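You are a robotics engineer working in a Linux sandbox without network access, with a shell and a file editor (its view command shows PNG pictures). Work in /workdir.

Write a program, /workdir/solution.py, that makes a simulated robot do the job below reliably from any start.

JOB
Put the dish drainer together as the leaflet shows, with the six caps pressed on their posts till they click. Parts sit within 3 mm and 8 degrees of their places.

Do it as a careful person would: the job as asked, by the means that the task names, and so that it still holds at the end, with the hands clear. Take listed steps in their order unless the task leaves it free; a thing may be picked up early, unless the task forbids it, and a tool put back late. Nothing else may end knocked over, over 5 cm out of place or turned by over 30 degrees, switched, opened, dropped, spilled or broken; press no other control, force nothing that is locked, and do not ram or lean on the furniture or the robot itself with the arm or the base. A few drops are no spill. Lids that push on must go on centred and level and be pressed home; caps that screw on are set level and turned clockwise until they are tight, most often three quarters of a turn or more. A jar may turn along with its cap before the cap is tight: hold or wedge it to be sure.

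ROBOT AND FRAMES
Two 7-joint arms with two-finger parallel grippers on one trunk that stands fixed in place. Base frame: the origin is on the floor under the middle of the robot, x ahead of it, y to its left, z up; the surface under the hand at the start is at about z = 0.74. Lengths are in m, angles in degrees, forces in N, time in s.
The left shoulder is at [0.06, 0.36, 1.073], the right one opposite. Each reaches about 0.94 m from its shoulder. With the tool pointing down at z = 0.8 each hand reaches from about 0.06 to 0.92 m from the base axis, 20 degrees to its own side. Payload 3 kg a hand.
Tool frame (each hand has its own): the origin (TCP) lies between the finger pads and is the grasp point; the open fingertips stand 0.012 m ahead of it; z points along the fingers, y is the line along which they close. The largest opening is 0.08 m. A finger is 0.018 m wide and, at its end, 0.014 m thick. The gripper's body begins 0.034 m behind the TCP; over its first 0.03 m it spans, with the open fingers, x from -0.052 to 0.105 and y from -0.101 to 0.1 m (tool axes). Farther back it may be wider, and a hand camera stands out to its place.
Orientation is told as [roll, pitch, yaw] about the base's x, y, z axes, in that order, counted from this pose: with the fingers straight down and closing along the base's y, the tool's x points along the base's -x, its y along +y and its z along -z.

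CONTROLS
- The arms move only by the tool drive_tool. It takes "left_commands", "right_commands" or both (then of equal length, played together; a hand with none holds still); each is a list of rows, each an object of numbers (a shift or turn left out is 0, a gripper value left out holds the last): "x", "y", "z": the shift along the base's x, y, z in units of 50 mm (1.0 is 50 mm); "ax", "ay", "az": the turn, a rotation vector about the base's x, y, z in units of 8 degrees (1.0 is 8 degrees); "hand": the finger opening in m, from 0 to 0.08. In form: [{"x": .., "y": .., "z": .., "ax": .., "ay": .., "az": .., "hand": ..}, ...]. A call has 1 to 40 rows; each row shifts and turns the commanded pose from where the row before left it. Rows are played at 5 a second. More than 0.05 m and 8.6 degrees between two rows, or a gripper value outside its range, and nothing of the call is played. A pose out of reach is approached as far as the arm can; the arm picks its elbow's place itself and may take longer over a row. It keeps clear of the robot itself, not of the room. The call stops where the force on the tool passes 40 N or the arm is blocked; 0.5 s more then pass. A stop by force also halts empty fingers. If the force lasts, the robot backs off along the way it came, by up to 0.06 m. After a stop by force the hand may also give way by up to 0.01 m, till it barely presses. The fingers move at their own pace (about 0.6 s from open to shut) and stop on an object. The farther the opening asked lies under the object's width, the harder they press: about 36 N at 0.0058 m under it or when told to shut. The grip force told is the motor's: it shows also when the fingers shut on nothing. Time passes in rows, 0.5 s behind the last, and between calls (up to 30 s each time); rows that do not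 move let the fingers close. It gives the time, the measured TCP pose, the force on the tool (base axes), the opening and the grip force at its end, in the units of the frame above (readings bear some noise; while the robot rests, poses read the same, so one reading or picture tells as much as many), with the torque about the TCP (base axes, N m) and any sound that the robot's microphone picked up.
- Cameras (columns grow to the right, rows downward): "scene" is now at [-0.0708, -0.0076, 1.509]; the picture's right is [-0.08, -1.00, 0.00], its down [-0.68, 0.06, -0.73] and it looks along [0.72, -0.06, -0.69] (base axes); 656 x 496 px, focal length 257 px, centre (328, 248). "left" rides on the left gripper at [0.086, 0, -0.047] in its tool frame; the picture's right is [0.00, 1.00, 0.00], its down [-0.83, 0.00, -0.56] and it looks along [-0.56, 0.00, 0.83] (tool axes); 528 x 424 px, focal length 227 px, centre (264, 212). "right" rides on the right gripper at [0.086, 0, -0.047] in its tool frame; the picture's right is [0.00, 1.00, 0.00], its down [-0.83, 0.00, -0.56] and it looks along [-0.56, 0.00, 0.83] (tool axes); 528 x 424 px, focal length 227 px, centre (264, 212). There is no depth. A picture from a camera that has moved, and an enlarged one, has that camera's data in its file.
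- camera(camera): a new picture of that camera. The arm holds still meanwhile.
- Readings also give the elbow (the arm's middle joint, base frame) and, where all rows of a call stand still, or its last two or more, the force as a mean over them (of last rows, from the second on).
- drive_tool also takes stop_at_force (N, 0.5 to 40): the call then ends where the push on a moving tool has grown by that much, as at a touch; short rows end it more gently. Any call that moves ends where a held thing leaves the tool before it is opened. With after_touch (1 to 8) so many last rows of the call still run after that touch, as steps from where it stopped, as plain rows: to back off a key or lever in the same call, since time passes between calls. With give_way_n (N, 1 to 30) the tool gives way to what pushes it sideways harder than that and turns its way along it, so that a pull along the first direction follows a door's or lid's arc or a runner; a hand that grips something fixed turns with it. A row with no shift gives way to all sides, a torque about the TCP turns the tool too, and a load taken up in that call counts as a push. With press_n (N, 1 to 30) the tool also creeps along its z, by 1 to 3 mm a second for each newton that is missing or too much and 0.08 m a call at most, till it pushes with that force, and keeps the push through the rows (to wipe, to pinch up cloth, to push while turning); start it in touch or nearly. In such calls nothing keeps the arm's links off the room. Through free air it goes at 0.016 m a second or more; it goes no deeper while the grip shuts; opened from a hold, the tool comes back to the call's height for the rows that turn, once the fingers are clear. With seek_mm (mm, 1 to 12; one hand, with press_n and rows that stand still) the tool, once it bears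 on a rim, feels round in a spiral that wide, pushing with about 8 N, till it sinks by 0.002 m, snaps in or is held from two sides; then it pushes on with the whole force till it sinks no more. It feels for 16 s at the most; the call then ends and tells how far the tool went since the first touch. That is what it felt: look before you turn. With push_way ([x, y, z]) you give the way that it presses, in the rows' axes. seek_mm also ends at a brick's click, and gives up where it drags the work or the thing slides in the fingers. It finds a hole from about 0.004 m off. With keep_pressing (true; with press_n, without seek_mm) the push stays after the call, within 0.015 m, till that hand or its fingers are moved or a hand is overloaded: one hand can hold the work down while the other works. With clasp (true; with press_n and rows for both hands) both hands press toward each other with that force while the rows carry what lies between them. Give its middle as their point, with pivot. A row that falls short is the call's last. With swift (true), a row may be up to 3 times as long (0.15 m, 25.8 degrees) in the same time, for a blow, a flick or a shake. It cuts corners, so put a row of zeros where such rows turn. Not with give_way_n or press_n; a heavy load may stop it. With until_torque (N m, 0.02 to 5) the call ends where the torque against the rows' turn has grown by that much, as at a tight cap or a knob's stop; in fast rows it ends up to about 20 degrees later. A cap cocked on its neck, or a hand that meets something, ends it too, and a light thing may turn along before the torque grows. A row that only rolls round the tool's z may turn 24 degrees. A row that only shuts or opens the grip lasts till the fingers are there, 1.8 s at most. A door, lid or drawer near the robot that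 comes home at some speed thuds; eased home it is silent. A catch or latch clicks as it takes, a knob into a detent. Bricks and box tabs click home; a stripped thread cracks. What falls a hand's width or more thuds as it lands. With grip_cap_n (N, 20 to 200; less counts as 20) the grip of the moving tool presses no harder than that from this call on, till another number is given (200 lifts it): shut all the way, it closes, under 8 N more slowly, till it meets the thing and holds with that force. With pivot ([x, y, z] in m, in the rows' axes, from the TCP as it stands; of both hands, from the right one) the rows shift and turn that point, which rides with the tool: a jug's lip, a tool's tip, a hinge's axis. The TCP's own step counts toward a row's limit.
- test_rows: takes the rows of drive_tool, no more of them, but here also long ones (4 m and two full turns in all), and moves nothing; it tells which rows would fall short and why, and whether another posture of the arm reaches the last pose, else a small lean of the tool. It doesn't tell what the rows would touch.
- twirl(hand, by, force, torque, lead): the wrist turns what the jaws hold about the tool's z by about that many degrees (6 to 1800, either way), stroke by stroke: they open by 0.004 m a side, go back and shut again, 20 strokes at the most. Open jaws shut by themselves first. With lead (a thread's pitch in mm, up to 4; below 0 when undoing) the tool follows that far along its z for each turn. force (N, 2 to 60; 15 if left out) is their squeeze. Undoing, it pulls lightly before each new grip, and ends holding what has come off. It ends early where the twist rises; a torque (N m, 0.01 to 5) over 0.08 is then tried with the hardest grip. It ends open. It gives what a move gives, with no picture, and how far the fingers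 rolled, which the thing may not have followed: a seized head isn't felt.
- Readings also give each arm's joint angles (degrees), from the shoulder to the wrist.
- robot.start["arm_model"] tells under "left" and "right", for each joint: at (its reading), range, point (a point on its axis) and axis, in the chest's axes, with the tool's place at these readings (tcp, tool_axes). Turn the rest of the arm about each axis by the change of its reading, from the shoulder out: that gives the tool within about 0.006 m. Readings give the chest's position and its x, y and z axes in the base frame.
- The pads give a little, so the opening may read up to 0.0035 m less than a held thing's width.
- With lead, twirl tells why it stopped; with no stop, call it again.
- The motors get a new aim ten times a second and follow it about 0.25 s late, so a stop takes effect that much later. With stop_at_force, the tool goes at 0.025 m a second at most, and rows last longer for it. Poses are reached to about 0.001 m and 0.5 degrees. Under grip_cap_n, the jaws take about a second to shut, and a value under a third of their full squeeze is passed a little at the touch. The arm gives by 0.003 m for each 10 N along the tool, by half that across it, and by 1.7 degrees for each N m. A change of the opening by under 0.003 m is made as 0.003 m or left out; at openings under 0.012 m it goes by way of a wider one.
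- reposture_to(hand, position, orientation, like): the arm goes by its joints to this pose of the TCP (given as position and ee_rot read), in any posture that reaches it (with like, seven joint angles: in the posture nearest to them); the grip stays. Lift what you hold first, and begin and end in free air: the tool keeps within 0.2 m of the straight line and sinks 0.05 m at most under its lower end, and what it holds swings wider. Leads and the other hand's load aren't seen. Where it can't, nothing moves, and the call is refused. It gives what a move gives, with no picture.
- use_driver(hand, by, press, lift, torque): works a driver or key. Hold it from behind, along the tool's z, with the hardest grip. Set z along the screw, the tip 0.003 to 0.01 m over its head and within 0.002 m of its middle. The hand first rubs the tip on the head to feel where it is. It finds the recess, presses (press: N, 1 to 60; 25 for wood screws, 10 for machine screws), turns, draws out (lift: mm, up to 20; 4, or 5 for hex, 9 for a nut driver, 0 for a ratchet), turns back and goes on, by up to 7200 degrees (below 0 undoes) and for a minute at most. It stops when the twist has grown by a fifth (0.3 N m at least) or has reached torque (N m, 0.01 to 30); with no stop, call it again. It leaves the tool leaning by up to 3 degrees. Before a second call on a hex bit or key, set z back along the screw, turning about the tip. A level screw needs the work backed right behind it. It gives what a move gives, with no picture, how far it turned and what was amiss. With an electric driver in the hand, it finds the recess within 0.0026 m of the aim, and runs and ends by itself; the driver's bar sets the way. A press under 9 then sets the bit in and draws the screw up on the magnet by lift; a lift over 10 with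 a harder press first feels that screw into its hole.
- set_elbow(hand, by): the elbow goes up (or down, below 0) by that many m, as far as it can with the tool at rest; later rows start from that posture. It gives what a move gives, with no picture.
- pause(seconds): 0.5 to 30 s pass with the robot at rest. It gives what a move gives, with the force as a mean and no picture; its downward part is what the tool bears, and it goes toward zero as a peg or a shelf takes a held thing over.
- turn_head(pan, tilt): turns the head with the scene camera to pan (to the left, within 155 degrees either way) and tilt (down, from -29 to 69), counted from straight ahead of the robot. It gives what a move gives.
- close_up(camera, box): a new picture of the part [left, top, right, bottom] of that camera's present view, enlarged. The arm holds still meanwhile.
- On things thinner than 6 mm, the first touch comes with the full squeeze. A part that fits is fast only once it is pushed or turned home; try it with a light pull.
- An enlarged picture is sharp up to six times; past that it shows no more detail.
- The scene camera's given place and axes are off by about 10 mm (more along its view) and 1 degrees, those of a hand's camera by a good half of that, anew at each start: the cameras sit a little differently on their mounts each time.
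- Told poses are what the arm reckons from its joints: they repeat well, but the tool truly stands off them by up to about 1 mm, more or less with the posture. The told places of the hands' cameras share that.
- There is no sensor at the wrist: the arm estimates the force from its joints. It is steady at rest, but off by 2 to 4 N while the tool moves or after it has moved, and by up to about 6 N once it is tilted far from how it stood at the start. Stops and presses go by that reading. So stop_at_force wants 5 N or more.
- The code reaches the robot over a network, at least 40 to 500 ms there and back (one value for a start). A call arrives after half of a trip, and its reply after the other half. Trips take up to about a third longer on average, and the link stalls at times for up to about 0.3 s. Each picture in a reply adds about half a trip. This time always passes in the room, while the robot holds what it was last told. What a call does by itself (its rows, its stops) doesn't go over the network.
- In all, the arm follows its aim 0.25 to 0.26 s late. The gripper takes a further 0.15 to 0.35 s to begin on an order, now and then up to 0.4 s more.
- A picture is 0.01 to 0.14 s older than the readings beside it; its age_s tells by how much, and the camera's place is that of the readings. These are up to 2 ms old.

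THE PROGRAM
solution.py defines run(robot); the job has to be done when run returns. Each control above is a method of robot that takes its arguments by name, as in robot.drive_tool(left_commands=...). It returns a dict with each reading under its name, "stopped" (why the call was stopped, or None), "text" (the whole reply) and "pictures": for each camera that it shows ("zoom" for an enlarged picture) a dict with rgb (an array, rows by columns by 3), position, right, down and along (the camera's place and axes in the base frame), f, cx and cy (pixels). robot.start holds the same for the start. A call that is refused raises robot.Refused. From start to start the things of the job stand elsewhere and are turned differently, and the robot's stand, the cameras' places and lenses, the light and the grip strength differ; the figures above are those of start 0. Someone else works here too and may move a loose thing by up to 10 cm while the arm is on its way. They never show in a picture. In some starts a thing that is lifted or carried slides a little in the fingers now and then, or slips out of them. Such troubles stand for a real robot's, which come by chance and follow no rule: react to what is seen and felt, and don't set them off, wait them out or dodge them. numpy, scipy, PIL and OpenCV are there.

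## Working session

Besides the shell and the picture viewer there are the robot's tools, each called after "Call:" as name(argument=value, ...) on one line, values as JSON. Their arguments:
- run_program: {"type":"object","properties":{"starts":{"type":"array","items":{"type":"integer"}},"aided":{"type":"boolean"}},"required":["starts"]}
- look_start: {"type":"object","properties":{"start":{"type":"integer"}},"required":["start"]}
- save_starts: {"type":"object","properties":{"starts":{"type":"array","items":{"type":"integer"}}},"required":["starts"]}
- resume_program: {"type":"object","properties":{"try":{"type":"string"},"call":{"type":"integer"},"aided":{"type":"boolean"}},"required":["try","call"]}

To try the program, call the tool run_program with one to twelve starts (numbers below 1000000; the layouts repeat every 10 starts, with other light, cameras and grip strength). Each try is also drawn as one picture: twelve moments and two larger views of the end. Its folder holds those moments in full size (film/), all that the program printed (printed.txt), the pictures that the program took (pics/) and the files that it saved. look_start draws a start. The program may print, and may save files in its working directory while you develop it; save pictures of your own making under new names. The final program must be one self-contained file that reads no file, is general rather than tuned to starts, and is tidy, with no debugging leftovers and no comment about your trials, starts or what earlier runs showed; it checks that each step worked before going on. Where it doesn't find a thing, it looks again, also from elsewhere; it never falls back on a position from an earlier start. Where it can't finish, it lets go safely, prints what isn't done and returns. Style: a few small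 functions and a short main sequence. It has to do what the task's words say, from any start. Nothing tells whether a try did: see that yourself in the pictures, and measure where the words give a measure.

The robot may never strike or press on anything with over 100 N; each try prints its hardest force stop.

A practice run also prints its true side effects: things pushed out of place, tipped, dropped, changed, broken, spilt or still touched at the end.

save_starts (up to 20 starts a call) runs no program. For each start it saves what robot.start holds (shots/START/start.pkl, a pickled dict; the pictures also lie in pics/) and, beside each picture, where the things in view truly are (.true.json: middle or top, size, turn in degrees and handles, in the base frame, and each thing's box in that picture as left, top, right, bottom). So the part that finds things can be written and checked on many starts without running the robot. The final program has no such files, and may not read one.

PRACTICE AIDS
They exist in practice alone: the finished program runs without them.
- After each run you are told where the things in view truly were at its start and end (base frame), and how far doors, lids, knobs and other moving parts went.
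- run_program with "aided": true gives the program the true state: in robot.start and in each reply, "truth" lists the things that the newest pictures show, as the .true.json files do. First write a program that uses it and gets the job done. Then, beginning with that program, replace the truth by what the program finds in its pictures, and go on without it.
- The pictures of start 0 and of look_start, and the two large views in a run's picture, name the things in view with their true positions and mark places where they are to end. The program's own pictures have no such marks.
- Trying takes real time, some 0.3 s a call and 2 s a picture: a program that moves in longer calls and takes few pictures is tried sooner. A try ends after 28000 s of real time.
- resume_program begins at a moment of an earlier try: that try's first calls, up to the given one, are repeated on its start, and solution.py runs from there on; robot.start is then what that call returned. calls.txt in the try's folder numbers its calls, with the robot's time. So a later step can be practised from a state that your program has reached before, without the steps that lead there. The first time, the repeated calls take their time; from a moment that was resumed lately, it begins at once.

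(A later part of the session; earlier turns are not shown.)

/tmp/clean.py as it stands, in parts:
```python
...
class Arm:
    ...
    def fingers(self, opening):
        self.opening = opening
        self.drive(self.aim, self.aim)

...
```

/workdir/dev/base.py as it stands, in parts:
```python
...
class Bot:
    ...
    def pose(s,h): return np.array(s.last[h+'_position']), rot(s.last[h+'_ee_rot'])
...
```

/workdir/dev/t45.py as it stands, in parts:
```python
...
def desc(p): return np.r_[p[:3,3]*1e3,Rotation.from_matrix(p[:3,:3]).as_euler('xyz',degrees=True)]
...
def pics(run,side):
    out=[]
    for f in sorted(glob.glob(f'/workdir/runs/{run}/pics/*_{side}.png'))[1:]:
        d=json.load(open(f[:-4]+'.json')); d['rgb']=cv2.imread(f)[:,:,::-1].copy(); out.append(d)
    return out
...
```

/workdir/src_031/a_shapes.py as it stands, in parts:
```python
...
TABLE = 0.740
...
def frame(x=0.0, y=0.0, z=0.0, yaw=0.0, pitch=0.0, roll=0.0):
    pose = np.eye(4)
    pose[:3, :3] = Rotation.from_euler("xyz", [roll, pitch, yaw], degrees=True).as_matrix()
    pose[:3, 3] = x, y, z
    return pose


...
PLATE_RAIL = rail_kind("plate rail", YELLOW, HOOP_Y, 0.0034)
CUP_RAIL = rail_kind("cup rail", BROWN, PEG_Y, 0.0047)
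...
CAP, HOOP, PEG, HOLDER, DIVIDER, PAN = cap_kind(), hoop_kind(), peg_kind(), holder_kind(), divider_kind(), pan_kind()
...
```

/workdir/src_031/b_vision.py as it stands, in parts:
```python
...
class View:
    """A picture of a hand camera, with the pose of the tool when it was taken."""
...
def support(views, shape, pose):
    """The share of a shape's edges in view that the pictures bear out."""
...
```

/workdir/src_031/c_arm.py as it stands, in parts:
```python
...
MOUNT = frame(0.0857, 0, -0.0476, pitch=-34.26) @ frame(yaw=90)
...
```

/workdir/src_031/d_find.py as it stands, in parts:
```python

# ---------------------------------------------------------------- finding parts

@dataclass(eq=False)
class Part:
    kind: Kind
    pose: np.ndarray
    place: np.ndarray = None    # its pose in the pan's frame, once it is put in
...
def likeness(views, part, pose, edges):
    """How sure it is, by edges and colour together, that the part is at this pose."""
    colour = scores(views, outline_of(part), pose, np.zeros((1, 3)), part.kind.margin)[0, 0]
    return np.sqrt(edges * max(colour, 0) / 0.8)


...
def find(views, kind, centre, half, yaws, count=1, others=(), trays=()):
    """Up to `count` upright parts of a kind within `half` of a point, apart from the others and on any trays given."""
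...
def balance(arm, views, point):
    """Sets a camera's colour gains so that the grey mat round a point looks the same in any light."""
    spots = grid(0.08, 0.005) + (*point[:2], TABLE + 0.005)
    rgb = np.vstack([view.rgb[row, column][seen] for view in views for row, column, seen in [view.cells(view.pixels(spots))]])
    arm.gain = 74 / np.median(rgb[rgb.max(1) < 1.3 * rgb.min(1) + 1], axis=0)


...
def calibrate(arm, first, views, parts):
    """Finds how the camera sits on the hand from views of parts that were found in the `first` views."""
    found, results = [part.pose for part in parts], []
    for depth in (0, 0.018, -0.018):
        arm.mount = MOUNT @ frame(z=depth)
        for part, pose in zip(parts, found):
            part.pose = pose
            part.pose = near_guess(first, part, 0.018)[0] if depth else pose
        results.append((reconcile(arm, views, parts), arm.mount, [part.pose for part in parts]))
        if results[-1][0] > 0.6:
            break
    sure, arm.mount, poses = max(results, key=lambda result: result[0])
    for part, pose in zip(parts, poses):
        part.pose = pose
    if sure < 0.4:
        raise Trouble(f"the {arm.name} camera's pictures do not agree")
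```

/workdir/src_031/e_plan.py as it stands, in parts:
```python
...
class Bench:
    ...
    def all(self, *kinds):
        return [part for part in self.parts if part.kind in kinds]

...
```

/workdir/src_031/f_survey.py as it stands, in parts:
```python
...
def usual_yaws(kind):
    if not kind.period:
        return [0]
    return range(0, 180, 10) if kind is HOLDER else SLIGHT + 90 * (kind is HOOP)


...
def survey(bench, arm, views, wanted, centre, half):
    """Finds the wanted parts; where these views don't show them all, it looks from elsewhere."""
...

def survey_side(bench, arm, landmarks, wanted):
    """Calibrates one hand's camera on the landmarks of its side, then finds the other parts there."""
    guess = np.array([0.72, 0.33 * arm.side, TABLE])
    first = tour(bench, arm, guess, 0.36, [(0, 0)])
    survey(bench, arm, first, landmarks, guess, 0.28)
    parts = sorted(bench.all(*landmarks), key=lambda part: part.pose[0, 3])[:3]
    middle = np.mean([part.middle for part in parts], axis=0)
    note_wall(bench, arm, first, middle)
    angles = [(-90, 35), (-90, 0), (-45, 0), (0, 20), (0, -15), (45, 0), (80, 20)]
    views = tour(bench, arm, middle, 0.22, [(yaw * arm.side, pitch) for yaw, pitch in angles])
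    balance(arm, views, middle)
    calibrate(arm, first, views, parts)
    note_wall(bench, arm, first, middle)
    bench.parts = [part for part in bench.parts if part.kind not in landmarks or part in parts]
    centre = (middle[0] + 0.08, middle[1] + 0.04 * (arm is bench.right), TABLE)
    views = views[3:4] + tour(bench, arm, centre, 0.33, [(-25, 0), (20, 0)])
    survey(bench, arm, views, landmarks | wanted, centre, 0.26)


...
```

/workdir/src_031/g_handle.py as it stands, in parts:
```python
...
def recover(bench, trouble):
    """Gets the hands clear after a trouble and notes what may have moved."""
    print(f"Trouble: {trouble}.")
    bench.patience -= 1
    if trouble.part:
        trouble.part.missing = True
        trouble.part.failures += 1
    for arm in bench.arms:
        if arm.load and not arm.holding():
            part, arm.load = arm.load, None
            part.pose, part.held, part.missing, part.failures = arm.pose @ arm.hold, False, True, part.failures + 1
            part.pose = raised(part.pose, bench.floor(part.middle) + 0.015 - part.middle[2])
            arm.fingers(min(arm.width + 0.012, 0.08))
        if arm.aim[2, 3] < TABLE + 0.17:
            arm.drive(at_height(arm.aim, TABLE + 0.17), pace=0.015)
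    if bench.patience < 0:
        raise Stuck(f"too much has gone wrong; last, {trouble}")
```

```bash
cd /workdir && python3 - <<'E'
def sub(f,*pairs):
    s=open(f).read()
    for a,b in pairs:
        assert s.count(a)==1,(f,a,s.count(a)); s=s.replace(a,b)
    open(f,'w').write(s)
sub('src/d_find.py',
('''    found, results = [part.pose for part in parts], []
    for depth in (0, 0.018, -0.018):
        arm.mount = MOUNT @ frame(z=depth)
''','''    guess, found, results = arm.mount, [part.pose for part in parts], []
    for depth in DEPTHS:
        arm.mount = guess @ frame(z=depth)
'''),
('''# ---------------------------------------------------------------- finding parts

''','''# ---------------------------------------------------------------- finding parts

DEPTHS = 0, 0.018, -0.018       # guesses at how far a hand camera sits off its told place, along its view


'''))
sub('src/f_survey.py',
('''def survey_side(''','''def first_sight(arm, views, landmarks, centre):
    """The landmarks that a camera not yet calibrated shows; its mount is left at the depth that suits them best."""
    results = []
    for depth in DEPTHS:
        arm.mount, found = MOUNT @ frame(z=depth), []
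        for kind, count in landmarks.items():
            found += find(views, kind, centre, 0.28, usual_yaws(kind), count, found)
        results.append((sum(support(views, part.shape, part.pose) for part in found), arm.mount, found))
    _, arm.mount, found = max(results, key=lambda result: result[0])
    return found


def survey_side('''),
('''    survey(bench, arm, first, landmarks, guess, 0.28)
''','''    bench.parts += first_sight(arm, first, landmarks, guess)
    if len(bench.all(*landmarks)) < 2:
        survey(bench, arm, first, landmarks, guess, 0.28)
'''))
E
cat > dev/t51.py <<'E'
import sys; side=sys.argv[1]; R=sys.argv[2:]; sys.argv[0]='x'
exec(open('/workdir/dev/t46.py').read())
for r in R:
    run=r.split('/')[-1]; P=pics(run,side); sg=1 if side=='left' else -1
    arm=types.SimpleNamespace(mount=MOUNT,width=.08,name=side,gain=np.ones(3),side=sg); t=time.time()
    first=[View(P[0],arm)]; F=first_sight(arm,first,{PLATE_RAIL:2,CUP_RAIL:1} if sg>0 else {HOOP:6},np.array([.72,.33*sg,TABLE]))
    d=(inv(MOUNT)@arm.mount)[2,3]*1e3; low=min(likeness(first,p,p.pose,support(first,p.shape,p.pose)) for p in F)
    parts=sorted(F,key=lambda p:p.pose[0,3])[:3]; middle=np.mean([p.middle for p in parts],axis=0)
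    if len(P)<8: print(run[-3:],side,len(F),round(d),round(low,2),'no tour'); continue
    views=[View(p,arm) for p in P[1:8]]; balance(arm,views,middle); calibrate(arm,first,views,parts)
    print(run[-3:],side,len(F),round(d),round(low,2),'z',desc(inv(MOUNT)@arm.mount)[2].round(1),np.array([support(views,p.shape,p.pose) for p in parts]),np.array([p.pose[0,3]*1e3 for p in parts]).round(),round(time.time()-t),flush=True)
E
(timeout 560 python3 dev/t51.py left runs/031_* runs/030_* > /tmp/a.txt 2>&1 & timeout 560 python3 dev/t51.py right runs/031_* runs/030_* > /tmp/b.txt 2>&1; wait); cat /tmp/a.txt /tmp/b.txt
```

```text
124 left 3 0 0.59 z -0.1 [0.74 0.84 0.93] [646. 700. 754.] 15
125 left 3 0 0.47 z -7.0 [0.87 0.94 0.99] [628. 682. 736.] 14
126 left 3 -18 0.42 no tour
127 left 3 0 0.63 z -1.7 [0.88 0.96 0.99] [621. 675. 729.] 13
128 left 3 0 0.46 z -1.8 [0.88 0.95 0.99] [613. 667. 721.] 12
129 left 3 18 0.52 z 9.2 [0.83 0.91 0.96] [619. 672. 726.] 13
130 left 3 0 0.63 z 1.0 [0.87 0.96 0.99] [618. 672. 726.] 11
131 left 3 0 0.75 z -3.1 [0.76 0.87 0.94] [628. 682. 736.] 14
132 left 3 0 0.57 z 9.3 [0.85 0.96 0.98] [645. 699. 753.] 12
133 left 3 0 0.5 z 0.2 [0.87 0.97 0.98] [616. 670. 724.] 15
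134 left 3 0 0.75 z 5.2 [0.87 0.97 0.99] [647. 701. 755.] 14
135 left 3 18 0.73 z 2.8 [0.88 0.95 0.98] [627. 681. 735.] 14
112 left 3 0 0.39 z 1.4 [0.87 0.95 0.99] [645. 699. 753.] 16
113 left 3 0 0.67 z 1.6 [0.77 0.85 0.91] [615. 669. 723.] 14
114 left 3 -18 0.66 z -7.8 [0.87 0.96 0.97] [647. 701. 755.] 14
115 left 3 18 0.55 z 14.5 [0.84 0.88 0.95] [628. 681. 735.] 14
116 left 3 0 0.66 z -4.4 [0.87 0.96 0.99] [627. 681. 735.] 14
117 left 3 0 0.8 z -7.2 [0.89 0.97 0.99] [623. 677. 731.] 19
118 left 3 0 0.78 z 6.6 [0.89 0.96 0.99] [615. 669. 723.] 14
119 left 3 -18 0.7 z -10.9 [0.89 0.97 0.99] [621. 675. 729.] 12
120 left 3 0 0.78 z -2.6 [0.87 0.96 0.99] [616. 670. 724.] 14
121 left 3 18 0.73 z 12.3 [0.89 0.94 0.98] [630. 684. 738.] 17
122 left 3 0 0.67 z -3.7 [0.88 0.95 0.98] [646. 700. 754.] 15
123 left 3 0 0.68 z 2.2 [0.87 0.95 0.99] [617. 671. 726.] 16
124 right 6 0 0.51 z 1.8 [0.66 0.6  0.71] [629. 682. 733.] 14
125 right 6 0 0.61 z -1.4 [0.76 0.68 0.75] [635. 687. 739.] 15
126 right 6 18 0.59 z 8.0 [0.68 0.66 0.7 ] [639. 691. 744.] 17
127 right 6 0 0.45 z -1.6 [0.7  0.67 0.72] [629. 682. 734.] 13
128 right 6 0 0.48 z 3.8 [0.73 0.65 0.67] [635. 687. 739.] 12
129 right 6 0 0.67 z 2.8 [0.76 0.66 0.72] [638. 690. 742.] 16
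130 right 6 0 0.67 z 3.0 [0.75 0.72 0.74] [627. 680. 732.] 16
131 right 6 0 0.45 z -3.9 [0.74 0.71 0.73] [629. 680. 733.] 15
132 right 6 0 0.6 z -3.0 [0.74 0.68 0.69] [631. 683. 735.] 11
133 right 6 0 0.5 z -0.3 [0.68 0.63 0.75] [628. 681. 732.] 10
134 right 6 18 0.57 z 14.0 [0.72 0.64 0.69] [629. 682. 733.] 11
135 right 6 0 0.46 z -10.3 [0.71 0.65 0.67] [635. 687. 739.] 15
112 right 6 0 0.51 z -4.4 [0.72 0.68 0.69] [629. 681. 733.] 12
113 right 6 18 0.52 z 15.8 [0.71 0.71 0.75] [628. 680. 733.] 10
114 right 6 0 0.56 z 0.8 [0.68 0.64 0.75] [629. 682. 734.] 14
115 right 6 0 0.6 z 1.7 [0.76 0.71 0.72] [635. 687. 739.] 15
116 right 6 0 0.6 z 3.5 [0.68 0.68 0.72] [638. 691. 743.] 13
117 right 6 -18 0.55 z -14.2 [0.77 0.75 0.79] [629. 681. 734.] 14
118 right 6 0 0.44 z -2.7 [0.73 0.63 0.69] [636. 688. 740.] 10
119 right 6 0 0.62 z 3.3 [0.73 0.66 0.73] [639. 691. 743.] 14
120 right 6 0 0.6 z 0.2 [0.77 0.69 0.7 ] [627. 679. 731.] 16
121 right 6 0 0.46 z 2.1 [0.69 0.68 0.67] [629. 680. 733.] 17
122 right 6 0 0.56 z -4.4 [0.77 0.74 0.78] [630. 682. 734.] 17
123 right 6 0 0.48 z -6.5 [0.69 0.62 0.65] [628. 680. 732.] 17
```

```bash
cd /workdir && python3 - <<'E'
s=open('src/g_handle.py').read()
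a='''            part, arm.load = arm.load, None
'''
assert s.count(a)==1
s=s.replace(a,a+'''            print(f"The {part.kind.name} is not in the fingers.")
''')
open('src/g_handle.py','w').write(s)
E
python3 dev/clean.py && python3 -c "import solution; print(solution.run)" && diff src_031/solution_clean.txt solution.py; head -24 solution.py; grep -n -i "trial\|debug\|batch\|start [0-9]\|open(\|pickle\|truth" solution.py; rm -rf src_032; cp -r src src_032; cp solution.py src_032/solution_clean.txt
```

```text
unused top: set()
unused members: set()
unused attrs: set()
unused in table_edge {'eye'}
lines 2037 longest 140
<function run at 0x7f9ee632d8a0>
782a783,785
> DEPTHS = 0, 0.018, -0.018       # guesses at how far a hand camera sits off its told place, along its view
> 
> 
1020,1022c1023,1025
<     found, results = [part.pose for part in parts], []
<     for depth in (0, 0.018, -0.018):
<         arm.mount = MOUNT @ frame(z=depth)
---
>     guess, found, results = arm.mount, [part.pose for part in parts], []
>     for depth in DEPTHS:
>         arm.mount = guess @ frame(z=depth)
1522a1526,1537
> def first_sight(arm, views, landmarks, centre):
>     """The landmarks that a camera not yet calibrated shows; its mount is left at the depth that suits them best."""
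>     results = []
>     for depth in DEPTHS:
>         arm.mount, found = MOUNT @ frame(z=depth), []
>         for kind, count in landmarks.items():
>             found += find(views, kind, centre, 0.28, usual_yaws(kind), count, found)
>         results.append((sum(support(views, part.shape, part.pose) for part in found), arm.mount, found))
>     _, arm.mount, found = max(results, key=lambda result: result[0])
>     return found
> 
> 
1527c1542,1544
<     survey(bench, arm, first, landmarks, guess, 0.28)
---
>     bench.parts += first_sight(arm, first, landmarks, guess)
>     if len(bench.all(*landmarks)) < 2:
>         survey(bench, arm, first, landmarks, guess, 0.28)
1928a1946
>             print(f"The {part.kind.name} is not in the fingers.")
"""Assembles the dish drainer: rails, caps, hoops, pegs, cutlery holder, divider.

Every part is found by fitting a model of its edges to pictures of the hand cameras. It is
measured again in the fingers just above its place, and once more after it has been let go.
Lengths are in m and angles in degrees; a pose is a 4 x 4 matrix.
"""
from dataclasses import dataclass, replace
from functools import cache, cached_property, partial
from itertools import product

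import cv2
import numpy as np
from numpy.linalg import inv, norm
from scipy import ndimage
from scipy.spatial import ConvexHull, cKDTree
from scipy.spatial.transform import Rotation

TABLE = 0.740
TEAL, YELLOW, BROWN, CREAM, PLAIN, WOOD = range(6)
X, Y, UP = np.eye(3)


# ---------------------------------------------------------------- poses
```

Call:
run_program(starts=[126,136,137,138,139,140,141,142,143,144,145,146])

```text
start 126: the program ran to its end; ended at 830 s after 462 calls; force stops 0; side effects: none; picture: runs/032_start126/film.png
truly, at the start (base frame, m): plate rail middle [0.628, 0.316, 0.751], turned -90.0 degrees; plate rail middle [0.682, 0.316, 0.751], turned -90.0 degrees; cup rail middle [0.736, 0.316, 0.751], turned -90.0 degrees; plate hoop middle [0.639, -0.4, 0.791], turned -92.0 degrees; plate hoop middle [0.691, -0.401, 0.791], turned -92.0 degrees; plate hoop middle [0.743, -0.403, 0.791], turned -92.0 degrees; plate hoop middle [0.795, -0.404, 0.791], turned -92.0 degrees; plate hoop middle [0.847, -0.406, 0.791], turned -92.0 degrees; plate hoop middle [0.899, -0.407, 0.791], turned -92.0 degrees; cup peg middle [0.795, 0.316, 0.802], turned -90.0 degrees; cup peg middle [0.795, 0.266, 0.802], turned -90.0 degrees; cup peg middle [0.795, 0.216, 0.802], turned -90.0 degrees; cutlery holder middle [0.831, 0.382, 0.786], turned -95.0 degrees; cutlery divider middle [0.875, 0.261, 0.794], turned -90.0 degrees; post cap middle [0.61, -0.429, 0.752], turned 86.0 degrees; post cap middle [0.65, -0.286, 0.752], turned 157.0 degrees
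truly, at the end (base frame, m): plate rail middle [0.723, 0.027, 0.779], turned -90.0 degrees; plate rail middle [0.645, 0.027, 0.779], turned 90.0 degrees; cup rail middle [0.573, 0.027, 0.779], turned -90.0 degrees; plate hoop middle [0.684, 0.042, 0.819], turned -180.0 degrees; plate hoop middle [0.683, 0.104, 0.819], turned -180.0 degrees; plate hoop middle [0.684, 0.073, 0.819], turned -180.0 degrees; plate hoop middle [0.684, 0.011, 0.819], turned -180.0 degrees; plate hoop middle [0.685, -0.02, 0.819], turned -180.0 degrees; plate hoop middle [0.684, -0.051, 0.819], turned 0.0 degrees; cup peg middle [0.573, 0.092, 0.83], turned -120.0 degrees; cup peg middle [0.573, 0.027, 0.83], turned -105.0 degrees; cup peg middle [0.573, -0.039, 0.83], turned -105.0 degrees; cutlery holder middle [0.676, -0.132, 0.789], turned -89.0 degrees; cutlery divider middle [0.676, -0.132, 0.801], turned -90.0 degrees; post cap middle [0.646, -0.076, 0.794], turned -4.0 degrees; post cap middle [0.723, 0.13, 0.794], turned -98.0 degrees
The dish drainer is put together.

start 136: the program ran to its end; ended at 846 s after 460 calls; force stops 0; side effects: none; picture: runs/032_start136/film.png
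truly, at the start (base frame, m): plate rail middle [0.628, 0.316, 0.751], turned -90.0 degrees; plate rail middle [0.682, 0.316, 0.751], turned -90.0 degrees; cup rail middle [0.736, 0.316, 0.751], turned -90.0 degrees; plate hoop middle [0.639, -0.4, 0.791], turned -92.0 degrees; plate hoop middle [0.691, -0.401, 0.791], turned -92.0 degrees; plate hoop middle [0.743, -0.403, 0.791], turned -92.0 degrees; plate hoop middle [0.795, -0.404, 0.791], turned -92.0 degrees; plate hoop middle [0.847, -0.406, 0.791], turned -92.0 degrees; plate hoop middle [0.899, -0.407, 0.791], turned -92.0 degrees; cup peg middle [0.795, 0.316, 0.802], turned -90.0 degrees; cup peg middle [0.795, 0.266, 0.802], turned -90.0 degrees; cup peg middle [0.795, 0.216, 0.802], turned -90.0 degrees; cutlery holder middle [0.831, 0.382, 0.786], turned -95.0 degrees; cutlery divider middle [0.875, 0.261, 0.794], turned -90.0 degrees; post cap middle [0.61, -0.429, 0.752], turned 86.0 degrees; post cap middle [0.65, -0.286, 0.752], turned 157.0 degrees
truly, at the end (base frame, m): plate rail middle [0.649, 0.027, 0.779], turned -90.0 degrees; plate rail middle [0.727, 0.027, 0.779], turned 90.0 degrees; cup rail middle [0.576, 0.027, 0.779], turned -90.0 degrees; plate hoop middle [0.687, 0.105, 0.819], turned -179.0 degrees; plate hoop middle [0.688, 0.074, 0.819], turned -179.0 degrees; plate hoop middle [0.688, 0.042, 0.819], turned -180.0 degrees; plate hoop middle [0.687, 0.012, 0.819], turned -179.0 degrees; plate hoop middle [0.688, -0.02, 0.819], turned 180.0 degrees; plate hoop middle [0.688, -0.05, 0.819], turned 0.0 degrees; cup peg middle [0.576, 0.093, 0.83], turned -120.0 degrees; cup peg middle [0.576, 0.026, 0.83], turned -90.0 degrees; cup peg middle [0.577, -0.04, 0.829], turned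 -105.0 degrees; cutlery holder middle [0.678, -0.132, 0.789], turned -90.0 degrees; cutlery divider middle [0.679, -0.132, 0.801], turned -90.0 degrees; post cap middle [0.649, -0.076, 0.794], turned -169.0 degrees; post cap middle [0.577, -0.076, 0.794], turned -21.0 degrees
The dish drainer is put together.

start 137: the program ran to its end; ended at 958 s after 499 calls; force stops 0; side effects: none; picture: runs/032_start137/film.png
truly, at the start (base frame, m): plate rail middle [0.622, 0.39, 0.751], turned -92.0 degrees; plate rail middle [0.676, 0.388, 0.751], turned -92.0 degrees; cup rail middle [0.73, 0.387, 0.751], turned -92.0 degrees; plate hoop middle [0.63, -0.346, 0.791], turned -90.0 degrees; plate hoop middle [0.682, -0.346, 0.791], turned -90.0 degrees; plate hoop middle [0.734, -0.346, 0.791], turned -90.0 degrees; plate hoop middle [0.786, -0.346, 0.791], turned -90.0 degrees; plate hoop middle [0.838, -0.346, 0.791], turned -90.0 degrees; plate hoop middle [0.89, -0.346, 0.791], turned -90.0 degrees; cup peg middle [0.789, 0.385, 0.802], turned -92.0 degrees; cup peg middle [0.787, 0.335, 0.802], turned -92.0 degrees; cup peg middle [0.786, 0.285, 0.802], turned -92.0 degrees; cutlery holder middle [0.856, 0.458, 0.786], turned -2.0 degrees; cutlery divider middle [0.867, 0.328, 0.794], turned -92.0 degrees; post cap middle [0.684, -0.162, 0.752], turned 45.0 degrees; post cap middle [0.613, -0.18, 0.752], turned 62.0 degrees
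truly, at the end (base frame, m): plate rail middle [0.645, 0.077, 0.779], turned -90.0 degrees; plate rail middle [0.723, 0.077, 0.779], turned -90.0 degrees; cup rail middle [0.573, 0.077, 0.779], turned -90.0 degrees; plate hoop middle [0.684, 0.093, 0.819], turned -180.0 degrees; plate hoop middle [0.684, 0.123, 0.819], turned -180.0 degrees; plate hoop middle [0.684, 0.062, 0.819], turned 180.0 degrees; plate hoop middle [0.684, 0.154, 0.819], turned -179.0 degrees; plate hoop middle [0.685, 0.03, 0.819], turned -180.0 degrees; plate hoop middle [0.684, -0.001, 0.819], turned 0.0 degrees; cup peg middle [0.573, 0.011, 0.83], turned -106.0 degrees; cup peg middle [0.573, 0.143, 0.83], turned -106.0 degrees; cup peg middle [0.573, 0.077, 0.83], turned -107.0 degrees; cutlery holder middle [0.675, -0.081, 0.789], turned -90.0 degrees; cutlery divider middle [0.675, -0.082, 0.801], turned -90.0 degrees; post cap middle [0.646, -0.026, 0.794], turned 45.0 degrees; post cap middle [0.574, -0.026, 0.794], turned 137.0 degrees
The dish drainer is put together.

start 138: the program ran to its end; ended at 1644 s after 703 calls; force stops 1, the hardest at 40 N; side effects: none; picture: runs/032_start138/film.png
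truly, at the start (base frame, m): plate rail middle [0.614, 0.445, 0.751], turned -89.0 degrees; plate rail middle [0.668, 0.446, 0.751], turned -89.0 degrees; cup rail middle [0.722, 0.446, 0.751], turned -89.0 degrees; plate hoop middle [0.636, -0.324, 0.791], turned -88.0 degrees; plate hoop middle [0.688, -0.322, 0.791], turned -88.0 degrees; plate hoop middle [0.74, -0.32, 0.791], turned -88.0 degrees; plate hoop middle [0.792, -0.317, 0.791], turned -88.0 degrees; plate hoop middle [0.844, -0.315, 0.791], turned -88.0 degrees; plate hoop middle [0.895, -0.313, 0.791], turned -88.0 degrees; cup peg middle [0.781, 0.447, 0.802], turned -89.0 degrees; cup peg middle [0.781, 0.397, 0.802], turned -89.0 degrees; cup peg middle [0.782, 0.347, 0.802], turned -89.0 degrees; cutlery holder middle [0.799, 0.516, 0.786], turned 6.0 degrees; cutlery divider middle [0.861, 0.393, 0.794], turned -89.0 degrees; post cap middle [0.679, -0.234, 0.752], turned -123.0 degrees; post cap middle [0.632, -0.148, 0.752], turned 38.0 degrees
truly, at the end (base frame, m): plate rail middle [0.646, 0.127, 0.779], turned -90.0 degrees; plate rail middle [0.724, 0.128, 0.779], turned -90.0 degrees; cup rail middle [0.574, 0.127, 0.779], turned 90.0 degrees; plate hoop middle [0.684, 0.205, 0.819], turned 0.0 degrees; plate hoop middle [0.684, 0.143, 0.819], turned 180.0 degrees; plate hoop middle [0.685, 0.112, 0.819], turned 180.0 degrees; plate hoop middle [0.684, 0.174, 0.819], turned 180.0 degrees; plate hoop middle [0.684, 0.081, 0.819], turned -180.0 degrees; plate hoop middle [0.685, 0.05, 0.819], turned 1.0 degrees; cup peg middle [0.574, 0.194, 0.83], turned -164.0 degrees; cup peg middle [0.574, 0.128, 0.83], turned -74.0 degrees; cup peg middle [0.574, 0.061, 0.83], turned -89.0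 degrees; cutlery holder middle [0.678, -0.031, 0.789], turned 90.0 degrees; cutlery divider middle [0.676, 0.486, 0.746], turned -119.0 degrees; post cap middle [0.646, 0.23, 0.794], turned -31.0 degrees; post cap middle [0.724, 0.231, 0.794], turned 40.0 degrees
Trouble: the cap has slid in the fingers.
Trouble: the left arm did not get where it was sent.
The holder is not in the fingers.
Trouble: the left arm did not get where it was sent.
The holder is not in the fingers.
Trouble: the left arm did not get where it was sent.
The divider is not in the fingers.
Trouble: the divider did not come up.
The divider is not in the fingers.
Trouble: the fingers missed the divider.
The divider is not in the fingers.
Not done: divider not put in.

start 139: the program ran to its end; ended at 959 s after 509 calls; force stops 0; side effects: none; picture: runs/032_start139/film.png
truly, at the start (base frame, m): plate rail middle [0.62, 0.34, 0.751], turned -93.0 degrees; plate rail middle [0.674, 0.338, 0.751], turned -93.0 degrees; cup rail middle [0.727, 0.335, 0.751], turned -93.0 degrees; plate hoop middle [0.639, -0.422, 0.791], turned -86.0 degrees; plate hoop middle [0.691, -0.418, 0.791], turned -86.0 degrees; plate hoop middle [0.743, -0.415, 0.791], turned -86.0 degrees; plate hoop middle [0.795, -0.411, 0.791], turned -86.0 degrees; plate hoop middle [0.846, -0.407, 0.791], turned -86.0 degrees; plate hoop middle [0.898, -0.404, 0.791], turned -86.0 degrees; cup peg middle [0.786, 0.332, 0.802], turned -93.0 degrees; cup peg middle [0.784, 0.282, 0.802], turned -93.0 degrees; cup peg middle [0.781, 0.232, 0.802], turned -93.0 degrees; cutlery holder middle [0.855, 0.403, 0.786], turned -3.0 degrees; cutlery divider middle [0.863, 0.272, 0.794], turned -93.0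 degrees; post cap middle [0.576, -0.41, 0.748], turned 69.0 degrees; post cap middle [0.651, -0.303, 0.752], turned -172.0 degrees
truly, at the end (base frame, m): plate rail middle [0.645, 0.027, 0.779], turned -90.0 degrees; plate rail middle [0.723, 0.028, 0.779], turned -90.0 degrees; cup rail middle [0.574, 0.027, 0.779], turned -90.0 degrees; plate hoop middle [0.684, 0.012, 0.819], turned 1.0 degrees; plate hoop middle [0.684, 0.043, 0.819], turned -180.0 degrees; plate hoop middle [0.684, 0.105, 0.819], turned -179.0 degrees; plate hoop middle [0.683, 0.074, 0.819], turned -179.0 degrees; plate hoop middle [0.684, -0.019, 0.819], turned -180.0 degrees; plate hoop middle [0.685, -0.05, 0.819], turned 1.0 degrees; cup peg middle [0.574, 0.094, 0.83], turned -108.0 degrees; cup peg middle [0.574, 0.027, 0.829], turned -93.0 degrees; cup peg middle [0.575, -0.039, 0.829], turned -93.0 degrees; cutlery holder middle [0.676, -0.132, 0.789], turned -90.0 degrees; cutlery divider middle [0.675, -0.132, 0.801], turned -90.0 degrees; post cap middle [0.723, 0.131, 0.794], turned 145.0 degrees; post cap middle [0.573, 0.13, 0.794], turned -37.0 degrees
Trouble: the plate rail is not where it was.
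Trouble: the cup rail is not where it was.
Trouble: the cap is too tight to take this way.
The dish drainer is put together.

start 140: the program ran to its end; ended at 991 s after 521 calls; force stops 0; side effects: none; picture: runs/032_start140/film.png
truly, at the start (base frame, m): plate rail middle [0.617, 0.271, 0.751], turned -88.0 degrees; plate rail middle [0.671, 0.273, 0.751], turned -88.0 degrees; cup rail middle [0.725, 0.274, 0.751], turned -88.0 degrees; plate hoop middle [0.628, -0.435, 0.791], turned -94.0 degrees; plate hoop middle [0.68, -0.439, 0.791], turned -94.0 degrees; plate hoop middle [0.731, -0.442, 0.791], turned -94.0 degrees; plate hoop middle [0.783, -0.446, 0.791], turned -94.0 degrees; plate hoop middle [0.835, -0.449, 0.791], turned -94.0 degrees; plate hoop middle [0.887, -0.453, 0.791], turned -94.0 degrees; cup peg middle [0.784, 0.276, 0.802], turned -88.0 degrees; cup peg middle [0.786, 0.226, 0.802], turned -88.0 degrees; cup peg middle [0.787, 0.176, 0.802], turned -88.0 degrees; cutlery holder middle [0.847, 0.353, 0.786], turned 2.0 degrees; cutlery divider middle [0.866, 0.223, 0.794], turned -88.0 degrees; post cap middle [0.664, -0.549, 0.748], turned 86.0 degrees; post cap middle [0.641, -0.35, 0.752], turned 78.0 degrees
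truly, at the end (base frame, m): plate rail middle [0.651, -0.023, 0.779], turned -90.0 degrees; plate rail middle [0.729, -0.023, 0.779], turned -90.0 degrees; cup rail middle [0.58, -0.023, 0.779], turned -90.0 degrees; plate hoop middle [0.69, -0.039, 0.819], turned -180.0 degrees; plate hoop middle [0.691, -0.008, 0.819], turned -180.0 degrees; plate hoop middle [0.69, 0.023, 0.819], turned -180.0 degrees; plate hoop middle [0.69, 0.054, 0.819], turned 180.0 degrees; plate hoop middle [0.69, -0.069, 0.819], turned -180.0 degrees; plate hoop middle [0.69, -0.101, 0.819], turned 0.0 degrees; cup peg middle [0.58, 0.043, 0.83], turned -119.0 degrees; cup peg middle [0.579, -0.023, 0.83], turned -103.0 degrees; cup peg middle [0.58, -0.089, 0.83], turned -104.0 degrees; cutlery holder middle [0.681, -0.181, 0.789], turned -90.0 degrees; cutlery divider middle [0.681, -0.182, 0.801], turned -90.0 degrees; post cap middle [0.652, -0.126, 0.794], turned -126.0 degrees; post cap middle [0.73, 0.08, 0.794], turned -26.0 degrees
Trouble: the plate rail is not where it was.
Trouble: the plate rail is not where it was.
Trouble: the cup rail is not where it was.
The dish drainer is put together.

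start 141: the program ran to its end; ended at 1248 s after 615 calls; force stops 0; side effects: none; picture: runs/032_start141/film.png
truly, at the start (base frame, m): plate rail middle [0.628, 0.216, 0.751], turned -90.0 degrees; plate rail middle [0.682, 0.216, 0.751], turned -90.0 degrees; cup rail middle [0.736, 0.216, 0.751], turned -90.0 degrees; plate hoop middle [0.629, -0.518, 0.791], turned -88.0 degrees; plate hoop middle [0.681, -0.517, 0.791], turned -88.0 degrees; plate hoop middle [0.733, -0.515, 0.791], turned -88.0 degrees; plate hoop middle [0.785, -0.514, 0.791], turned -88.0 degrees; plate hoop middle [0.837, -0.512, 0.791], turned -88.0 degrees; plate hoop middle [0.889, -0.511, 0.791], turned -88.0 degrees; cup peg middle [0.795, 0.216, 0.802], turned -90.0 degrees; cup peg middle [0.795, 0.166, 0.802], turned -90.0 degrees; cup peg middle [0.795, 0.116, 0.802], turned -90.0 degrees; cutlery holder middle [0.827, 0.308, 0.786], turned -178.0 degrees; cutlery divider middle [0.875, 0.161, 0.794], turned -90.0 degrees; post cap middle [0.605, -0.291, 0.748], turned -151.0 degrees; post cap middle [0.678, -0.373, 0.752], turned -114.0 degrees
truly, at the end (base frame, m): plate rail middle [0.647, -0.072, 0.779], turned -89.0 degrees; plate rail middle [0.725, -0.071, 0.779], turned -89.0 degrees; cup rail middle [0.575, -0.072, 0.779], turned -90.0 degrees; plate hoop middle [0.686, -0.056, 0.819], turned 0.0 degrees; plate hoop middle [0.686, 0.006, 0.819], turned 0.0 degrees; plate hoop middle [0.686, -0.025, 0.819], turned 0.0 degrees; plate hoop middle [0.686, -0.087, 0.819], turned 0.0 degrees; plate hoop middle [0.687, -0.118, 0.819], turned 1.0 degrees; plate hoop middle [0.688, -0.15, 0.819], turned 0.0 degrees; cup peg middle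 [0.575, -0.072, 0.83], turned -120.0 degrees; cup peg middle [0.575, -0.138, 0.83], turned -16.0 degrees; cup peg middle [0.574, -0.006, 0.83], turned -105.0 degrees; cutlery holder middle [0.678, -0.231, 0.789], turned -90.0 degrees; cutlery divider middle [0.678, -0.23, 0.801], turned -89.0 degrees; post cap middle [0.647, 0.031, 0.794], turned -151.0 degrees; post cap middle [0.725, 0.031, 0.794], turned -53.0 degrees
Trouble: the left arm did not get where it was sent.
The plate rail is not in the fingers.
Trouble: the peg is not where it was.
Trouble: the peg is not where it was.
The dish drainer is put together.

start 142: the program ran to its end; ended at 933 s after 469 calls; force stops 0; side effects: none; picture: runs/032_start142/film.png
truly, at the start (base frame, m): plate rail middle [0.645, 0.328, 0.751], turned -90.0 degrees; plate rail middle [0.699, 0.328, 0.751], turned -90.0 degrees; cup rail middle [0.753, 0.327, 0.751], turned -90.0 degrees; plate hoop middle [0.63, -0.396, 0.791], turned -90.0 degrees; plate hoop middle [0.682, -0.396, 0.791], turned -90.0 degrees; plate hoop middle [0.734, -0.396, 0.791], turned -90.0 degrees; plate hoop middle [0.786, -0.396, 0.791], turned -90.0 degrees; plate hoop middle [0.838, -0.396, 0.791], turned -90.0 degrees; plate hoop middle [0.89, -0.396, 0.791], turned -90.0 degrees; cup peg middle [0.812, 0.327, 0.802], turned -90.0 degrees; cup peg middle [0.812, 0.277, 0.802], turned -90.0 degrees; cup peg middle [0.812, 0.227, 0.802], turned -90.0 degrees; cutlery holder middle [0.857, 0.409, 0.786], turned 99.0 degrees; cutlery divider middle [0.892, 0.272, 0.794], turned -90.0 degrees; post cap middle [0.667, -0.279, 0.752], turned 59.0 degrees; post cap middle [0.632, -0.266, 0.752], turned 103.0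 degrees
truly, at the end (base frame, m): plate rail middle [0.647, 0.027, 0.779], turned -89.0 degrees; plate rail middle [0.725, 0.028, 0.779], turned -89.0 degrees; cup rail middle [0.575, 0.027, 0.779], turned -89.0 degrees; plate hoop middle [0.686, 0.105, 0.819], turned -179.0 degrees; plate hoop middle [0.686, 0.043, 0.819], turned -179.0 degrees; plate hoop middle [0.686, 0.074, 0.819], turned -179.0 degrees; plate hoop middle [0.687, 0.012, 0.819], turned -180.0 degrees; plate hoop middle [0.687, -0.019, 0.819], turned -179.0 degrees; plate hoop middle [0.688, -0.05, 0.819], turned 1.0 degrees; cup peg middle [0.575, 0.093, 0.83], turned -120.0 degrees; cup peg middle [0.576, 0.027, 0.829], turned -89.0 degrees; cup peg middle [0.576, -0.038, 0.83], turned -105.0 degrees; cutlery holder middle [0.678, -0.131, 0.789], turned 90.0 degrees; cutlery divider middle [0.678, -0.13, 0.801], turned -90.0 degrees; post cap middle [0.646, 0.13, 0.794], turned -151.0 degrees; post cap middle [0.724, 0.131, 0.794], turned 149.0 degrees
Trouble: the cap has slid in the fingers.
The dish drainer is put together.

start 143: the program ran to its end; ended at 794 s after 485 calls; force stops 0; side effects: none; picture: runs/032_start143/film.png
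truly, at the start (base frame, m): plate rail middle [0.616, 0.358, 0.751], turned -89.0 degrees; plate rail middle [0.67, 0.359, 0.751], turned -89.0 degrees; cup rail middle [0.724, 0.359, 0.751], turned -89.0 degrees; plate hoop middle [0.629, -0.36, 0.791], turned -96.0 degrees; plate hoop middle [0.681, -0.365, 0.791], turned -96.0 degrees; plate hoop middle [0.732, -0.371, 0.791], turned -96.0 degrees; plate hoop middle [0.784, -0.376, 0.791], turned -96.0 degrees; plate hoop middle [0.836, -0.382, 0.791], turned -96.0 degrees; plate hoop middle [0.887, -0.387, 0.791], turned -96.0 degrees; cup peg middle [0.783, 0.36, 0.802], turned -89.0 degrees; cup peg middle [0.784, 0.31, 0.802], turned -89.0 degrees; cup peg middle [0.784, 0.26, 0.802], turned -89.0 degrees; cutlery holder middle [0.849, 0.419, 0.786], turned -177.0 degrees; cutlery divider middle [0.864, 0.305, 0.794], turned -89.0 degrees; post cap middle [0.709, -0.257, 0.752], turned -68.0 degrees; post cap middle [0.644, -0.223, 0.752], turned 89.0 degrees
truly, at the end (base frame, m): plate rail middle [0.646, 0.078, 0.779], turned -90.0 degrees; plate rail middle [0.724, 0.077, 0.779], turned -90.0 degrees; cup rail middle [0.574, 0.079, 0.779], turned -91.0 degrees; plate hoop middle [0.685, 0.093, 0.819], turned -180.0 degrees; plate hoop middle [0.684, 0.062, 0.819], turned 180.0 degrees; plate hoop middle [0.685, 0.155, 0.819], turned 179.0 degrees; plate hoop middle [0.685, 0.124, 0.819], turned 179.0 degrees; plate hoop middle [0.685, 0.031, 0.819], turned 180.0 degrees; plate hoop middle [0.684, 0.0, 0.819], turned 0.0 degrees; cup peg middle [0.576, 0.145, 0.829], turned -105.0 degrees; cup peg middle [0.575, 0.079, 0.829], turned -106.0 degrees; cup peg middle [0.574, 0.013, 0.83], turned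 -106.0 degrees; cutlery holder middle [0.675, -0.081, 0.789], turned -90.0 degrees; cutlery divider middle [0.674, -0.081, 0.801], turned -90.0 degrees; post cap middle [0.575, 0.181, 0.794], turned 97.0 degrees; post cap middle [0.724, -0.026, 0.794], turned -136.0 degrees
Trouble: the plate rail is not where it was.
The dish drainer is put together.

start 144: the program ran to its end; ended at 935 s after 460 calls; force stops 0; side effects: none; picture: runs/032_start144/film.png
truly, at the start (base frame, m): plate rail middle [0.646, 0.274, 0.751], turned -91.0 degrees; plate rail middle [0.7, 0.273, 0.751], turned -91.0 degrees; cup rail middle [0.754, 0.272, 0.751], turned -91.0 degrees; plate hoop middle [0.63, -0.446, 0.791], turned -90.0 degrees; plate hoop middle [0.682, -0.446, 0.791], turned -90.0 degrees; plate hoop middle [0.734, -0.446, 0.791], turned -90.0 degrees; plate hoop middle [0.786, -0.446, 0.791], turned -90.0 degrees; plate hoop middle [0.838, -0.446, 0.791], turned -90.0 degrees; plate hoop middle [0.89, -0.446, 0.791], turned -90.0 degrees; cup peg middle [0.813, 0.271, 0.802], turned -91.0 degrees; cup peg middle [0.812, 0.221, 0.802], turned -91.0 degrees; cup peg middle [0.811, 0.171, 0.802], turned -91.0 degrees; cutlery holder middle [0.883, 0.362, 0.786], turned -77.0 degrees; cutlery divider middle [0.892, 0.214, 0.794], turned -91.0 degrees; post cap middle [0.658, -0.559, 0.748], turned -63.0 degrees; post cap middle [0.637, -0.307, 0.752], turned 85.0 degrees
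truly, at the end (base frame, m): plate rail middle [0.646, -0.022, 0.779], turned -90.0 degrees; plate rail middle [0.724, -0.021, 0.779], turned -90.0 degrees; cup rail middle [0.574, -0.022, 0.779], turned -90.0 degrees; plate hoop middle [0.685, -0.037, 0.819], turned -179.0 degrees; plate hoop middle [0.685, -0.006, 0.819], turned -179.0 degrees; plate hoop middle [0.685, 0.025, 0.819], turned -179.0 degrees; plate hoop middle [0.684, 0.055, 0.819], turned -180.0 degrees; plate hoop middle [0.684, -0.068, 0.819], turned -179.0 degrees; plate hoop middle [0.686, -0.099, 0.819], turned 1.0 degrees; cup peg middle [0.574, -0.022, 0.83], turned -121.0 degrees; cup peg middle [0.574, -0.088, 0.83], turned -91.0 degrees; cup peg middle [0.575, 0.045, 0.83], turned -106.0 degrees; cutlery holder middle [0.677, -0.18, 0.789], turned -89.0 degrees; cutlery divider middle [0.676, -0.18, 0.801], turned -90.0 degrees; post cap middle [0.725, -0.125, 0.794], turned 83.0 degrees; post cap middle [0.724, 0.081, 0.794], turned 113.0 degrees
The dish drainer is put together.

start 145: the program ran to its end; ended at 2341 s after 1024 calls; force stops 0; side effects: none; picture: runs/032_start145/film.png
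truly, at the start (base frame, m): plate rail middle [0.626, 0.426, 0.751], turned -93.0 degrees; plate rail middle [0.68, 0.423, 0.751], turned -93.0 degrees; cup rail middle [0.734, 0.42, 0.751], turned -93.0 degrees; plate hoop middle [0.635, -0.287, 0.791], turned -92.0 degrees; plate hoop middle [0.687, -0.289, 0.791], turned -92.0 degrees; plate hoop middle [0.739, -0.291, 0.791], turned -92.0 degrees; plate hoop middle [0.791, -0.293, 0.791], turned -92.0 degrees; plate hoop middle [0.843, -0.296, 0.791], turned -92.0 degrees; plate hoop middle [0.895, -0.298, 0.791], turned -92.0 degrees; cup peg middle [0.793, 0.417, 0.802], turned -93.0 degrees; cup peg middle [0.79, 0.367, 0.802], turned -93.0 degrees; cup peg middle [0.788, 0.317, 0.802], turned -93.0 degrees; cutlery holder middle [0.857, 0.504, 0.786], turned -125.0 degrees; cutlery divider middle [0.87, 0.358, 0.794], turned -93.0 degrees; post cap middle [0.616, -0.182, 0.752], turned -3.0 degrees; post cap middle [0.699, -0.147, 0.752], turned 59.0 degrees
truly, at the end (base frame, m): plate rail middle [0.647, 0.129, 0.779], turned 90.0 degrees; plate rail middle [0.725, 0.129, 0.779], turned -90.0 degrees; cup rail middle [0.575, 0.128, 0.779], turned -90.0 degrees; plate hoop middle [0.686, 0.113, 0.819], turned 179.0 degrees; plate hoop middle [0.686, 0.206, 0.819], turned 180.0 degrees; plate hoop middle [0.685, 0.175, 0.819], turned -179.0 degrees; plate hoop middle [0.686, 0.145, 0.819], turned -180.0 degrees; plate hoop middle [0.686, 0.082, 0.819], turned 180.0 degrees; plate hoop middle [0.686, 0.051, 0.819], turned 0.0 degrees; cup peg middle [0.575, 0.062, 0.83], turned -107.0 degrees; cup peg middle [0.574, 0.194, 0.83], turned -108.0 degrees; cup peg middle [0.575, 0.128, 0.83], turned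 -77.0 degrees; cutlery holder middle [0.679, -0.03, 0.789], turned -89.0 degrees; cutlery divider middle [0.657, 0.392, 0.746], turned -14.0 degrees; post cap middle [0.724, 0.232, 0.794], turned 0.0 degrees; post cap middle [0.646, 0.231, 0.794], turned 75.0 degrees
Trouble: the right arm did not get where it was sent.
The cap is not in the fingers.
Trouble: the cap is not where it was.
Trouble: the fingers missed the cap.
The cap is not in the fingers.
Trouble: the fingers missed the cap.
The cap is not in the fingers.
Trouble: the fingers missed the cap.
The cap is not in the fingers.
Trouble: the fingers missed the cap.
The cap is not in the fingers.
Trouble: the fingers missed the cap.
The cap is not in the fingers.
Trouble: the fingers missed the cap.
The cap is not in the fingers.
Trouble: the fingers missed the cap.
The cap is not in the fingers.
Trouble: the fingers met something at the holder.
Trouble: the divider does not go in.
Trouble: the divider does not go in.
Trouble: the fingers missed the divider.
The divider is not in the fingers.
Trouble: the fingers missed the divider.
The divider is not in the fingers.
Not done: cap not put in, divider not put in.

start 146: the program ran to its end; ended at 941 s after 489 calls; force stops 0; side effects: none; picture: runs/032_start146/film.png
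truly, at the start (base frame, m): plate rail middle [0.628, 0.316, 0.751], turned -90.0 degrees; plate rail middle [0.682, 0.316, 0.751], turned -90.0 degrees; cup rail middle [0.736, 0.316, 0.751], turned -90.0 degrees; plate hoop middle [0.639, -0.4, 0.791], turned -92.0 degrees; plate hoop middle [0.691, -0.402, 0.791], turned -92.0 degrees; plate hoop middle [0.743, -0.403, 0.791], turned -92.0 degrees; plate hoop middle [0.795, -0.405, 0.791], turned -92.0 degrees; plate hoop middle [0.847, -0.406, 0.791], turned -92.0 degrees; plate hoop middle [0.899, -0.408, 0.791], turned -92.0 degrees; cup peg middle [0.795, 0.316, 0.802], turned -90.0 degrees; cup peg middle [0.795, 0.266, 0.802], turned -90.0 degrees; cup peg middle [0.795, 0.216, 0.802], turned -90.0 degrees; cutlery holder middle [0.831, 0.382, 0.786], turned -95.0 degrees; cutlery divider middle [0.875, 0.261, 0.794], turned -90.0 degrees; post cap middle [0.61, -0.429, 0.752], turned 86.0 degrees; post cap middle [0.65, -0.286, 0.752], turned 157.0 degrees
truly, at the end (base frame, m): plate rail middle [0.648, 0.026, 0.779], turned -90.0 degrees; plate rail middle [0.726, 0.026, 0.779], turned 90.0 degrees; cup rail middle [0.576, 0.026, 0.779], turned -90.0 degrees; plate hoop middle [0.687, 0.011, 0.819], turned -180.0 degrees; plate hoop middle [0.686, 0.042, 0.819], turned 180.0 degrees; plate hoop middle [0.687, 0.073, 0.819], turned -180.0 degrees; plate hoop middle [0.687, 0.104, 0.819], turned -180.0 degrees; plate hoop middle [0.687, -0.02, 0.819], turned -180.0 degrees; plate hoop middle [0.687, -0.051, 0.819], turned 0.0 degrees; cup peg middle [0.576, 0.093, 0.83], turned -105.0 degrees; cup peg middle [0.577, 0.027, 0.83], turned -90.0 degrees; cup peg middle [0.577, -0.039, 0.83], turned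 -105.0 degrees; cutlery holder middle [0.678, -0.132, 0.789], turned -90.0 degrees; cutlery divider middle [0.678, -0.132, 0.801], turned -90.0 degrees; post cap middle [0.649, -0.077, 0.794], turned -170.0 degrees; post cap middle [0.577, -0.077, 0.794], turned -22.0 degrees
Trouble: the cap is not where it was.
The dish drainer is put together.
```

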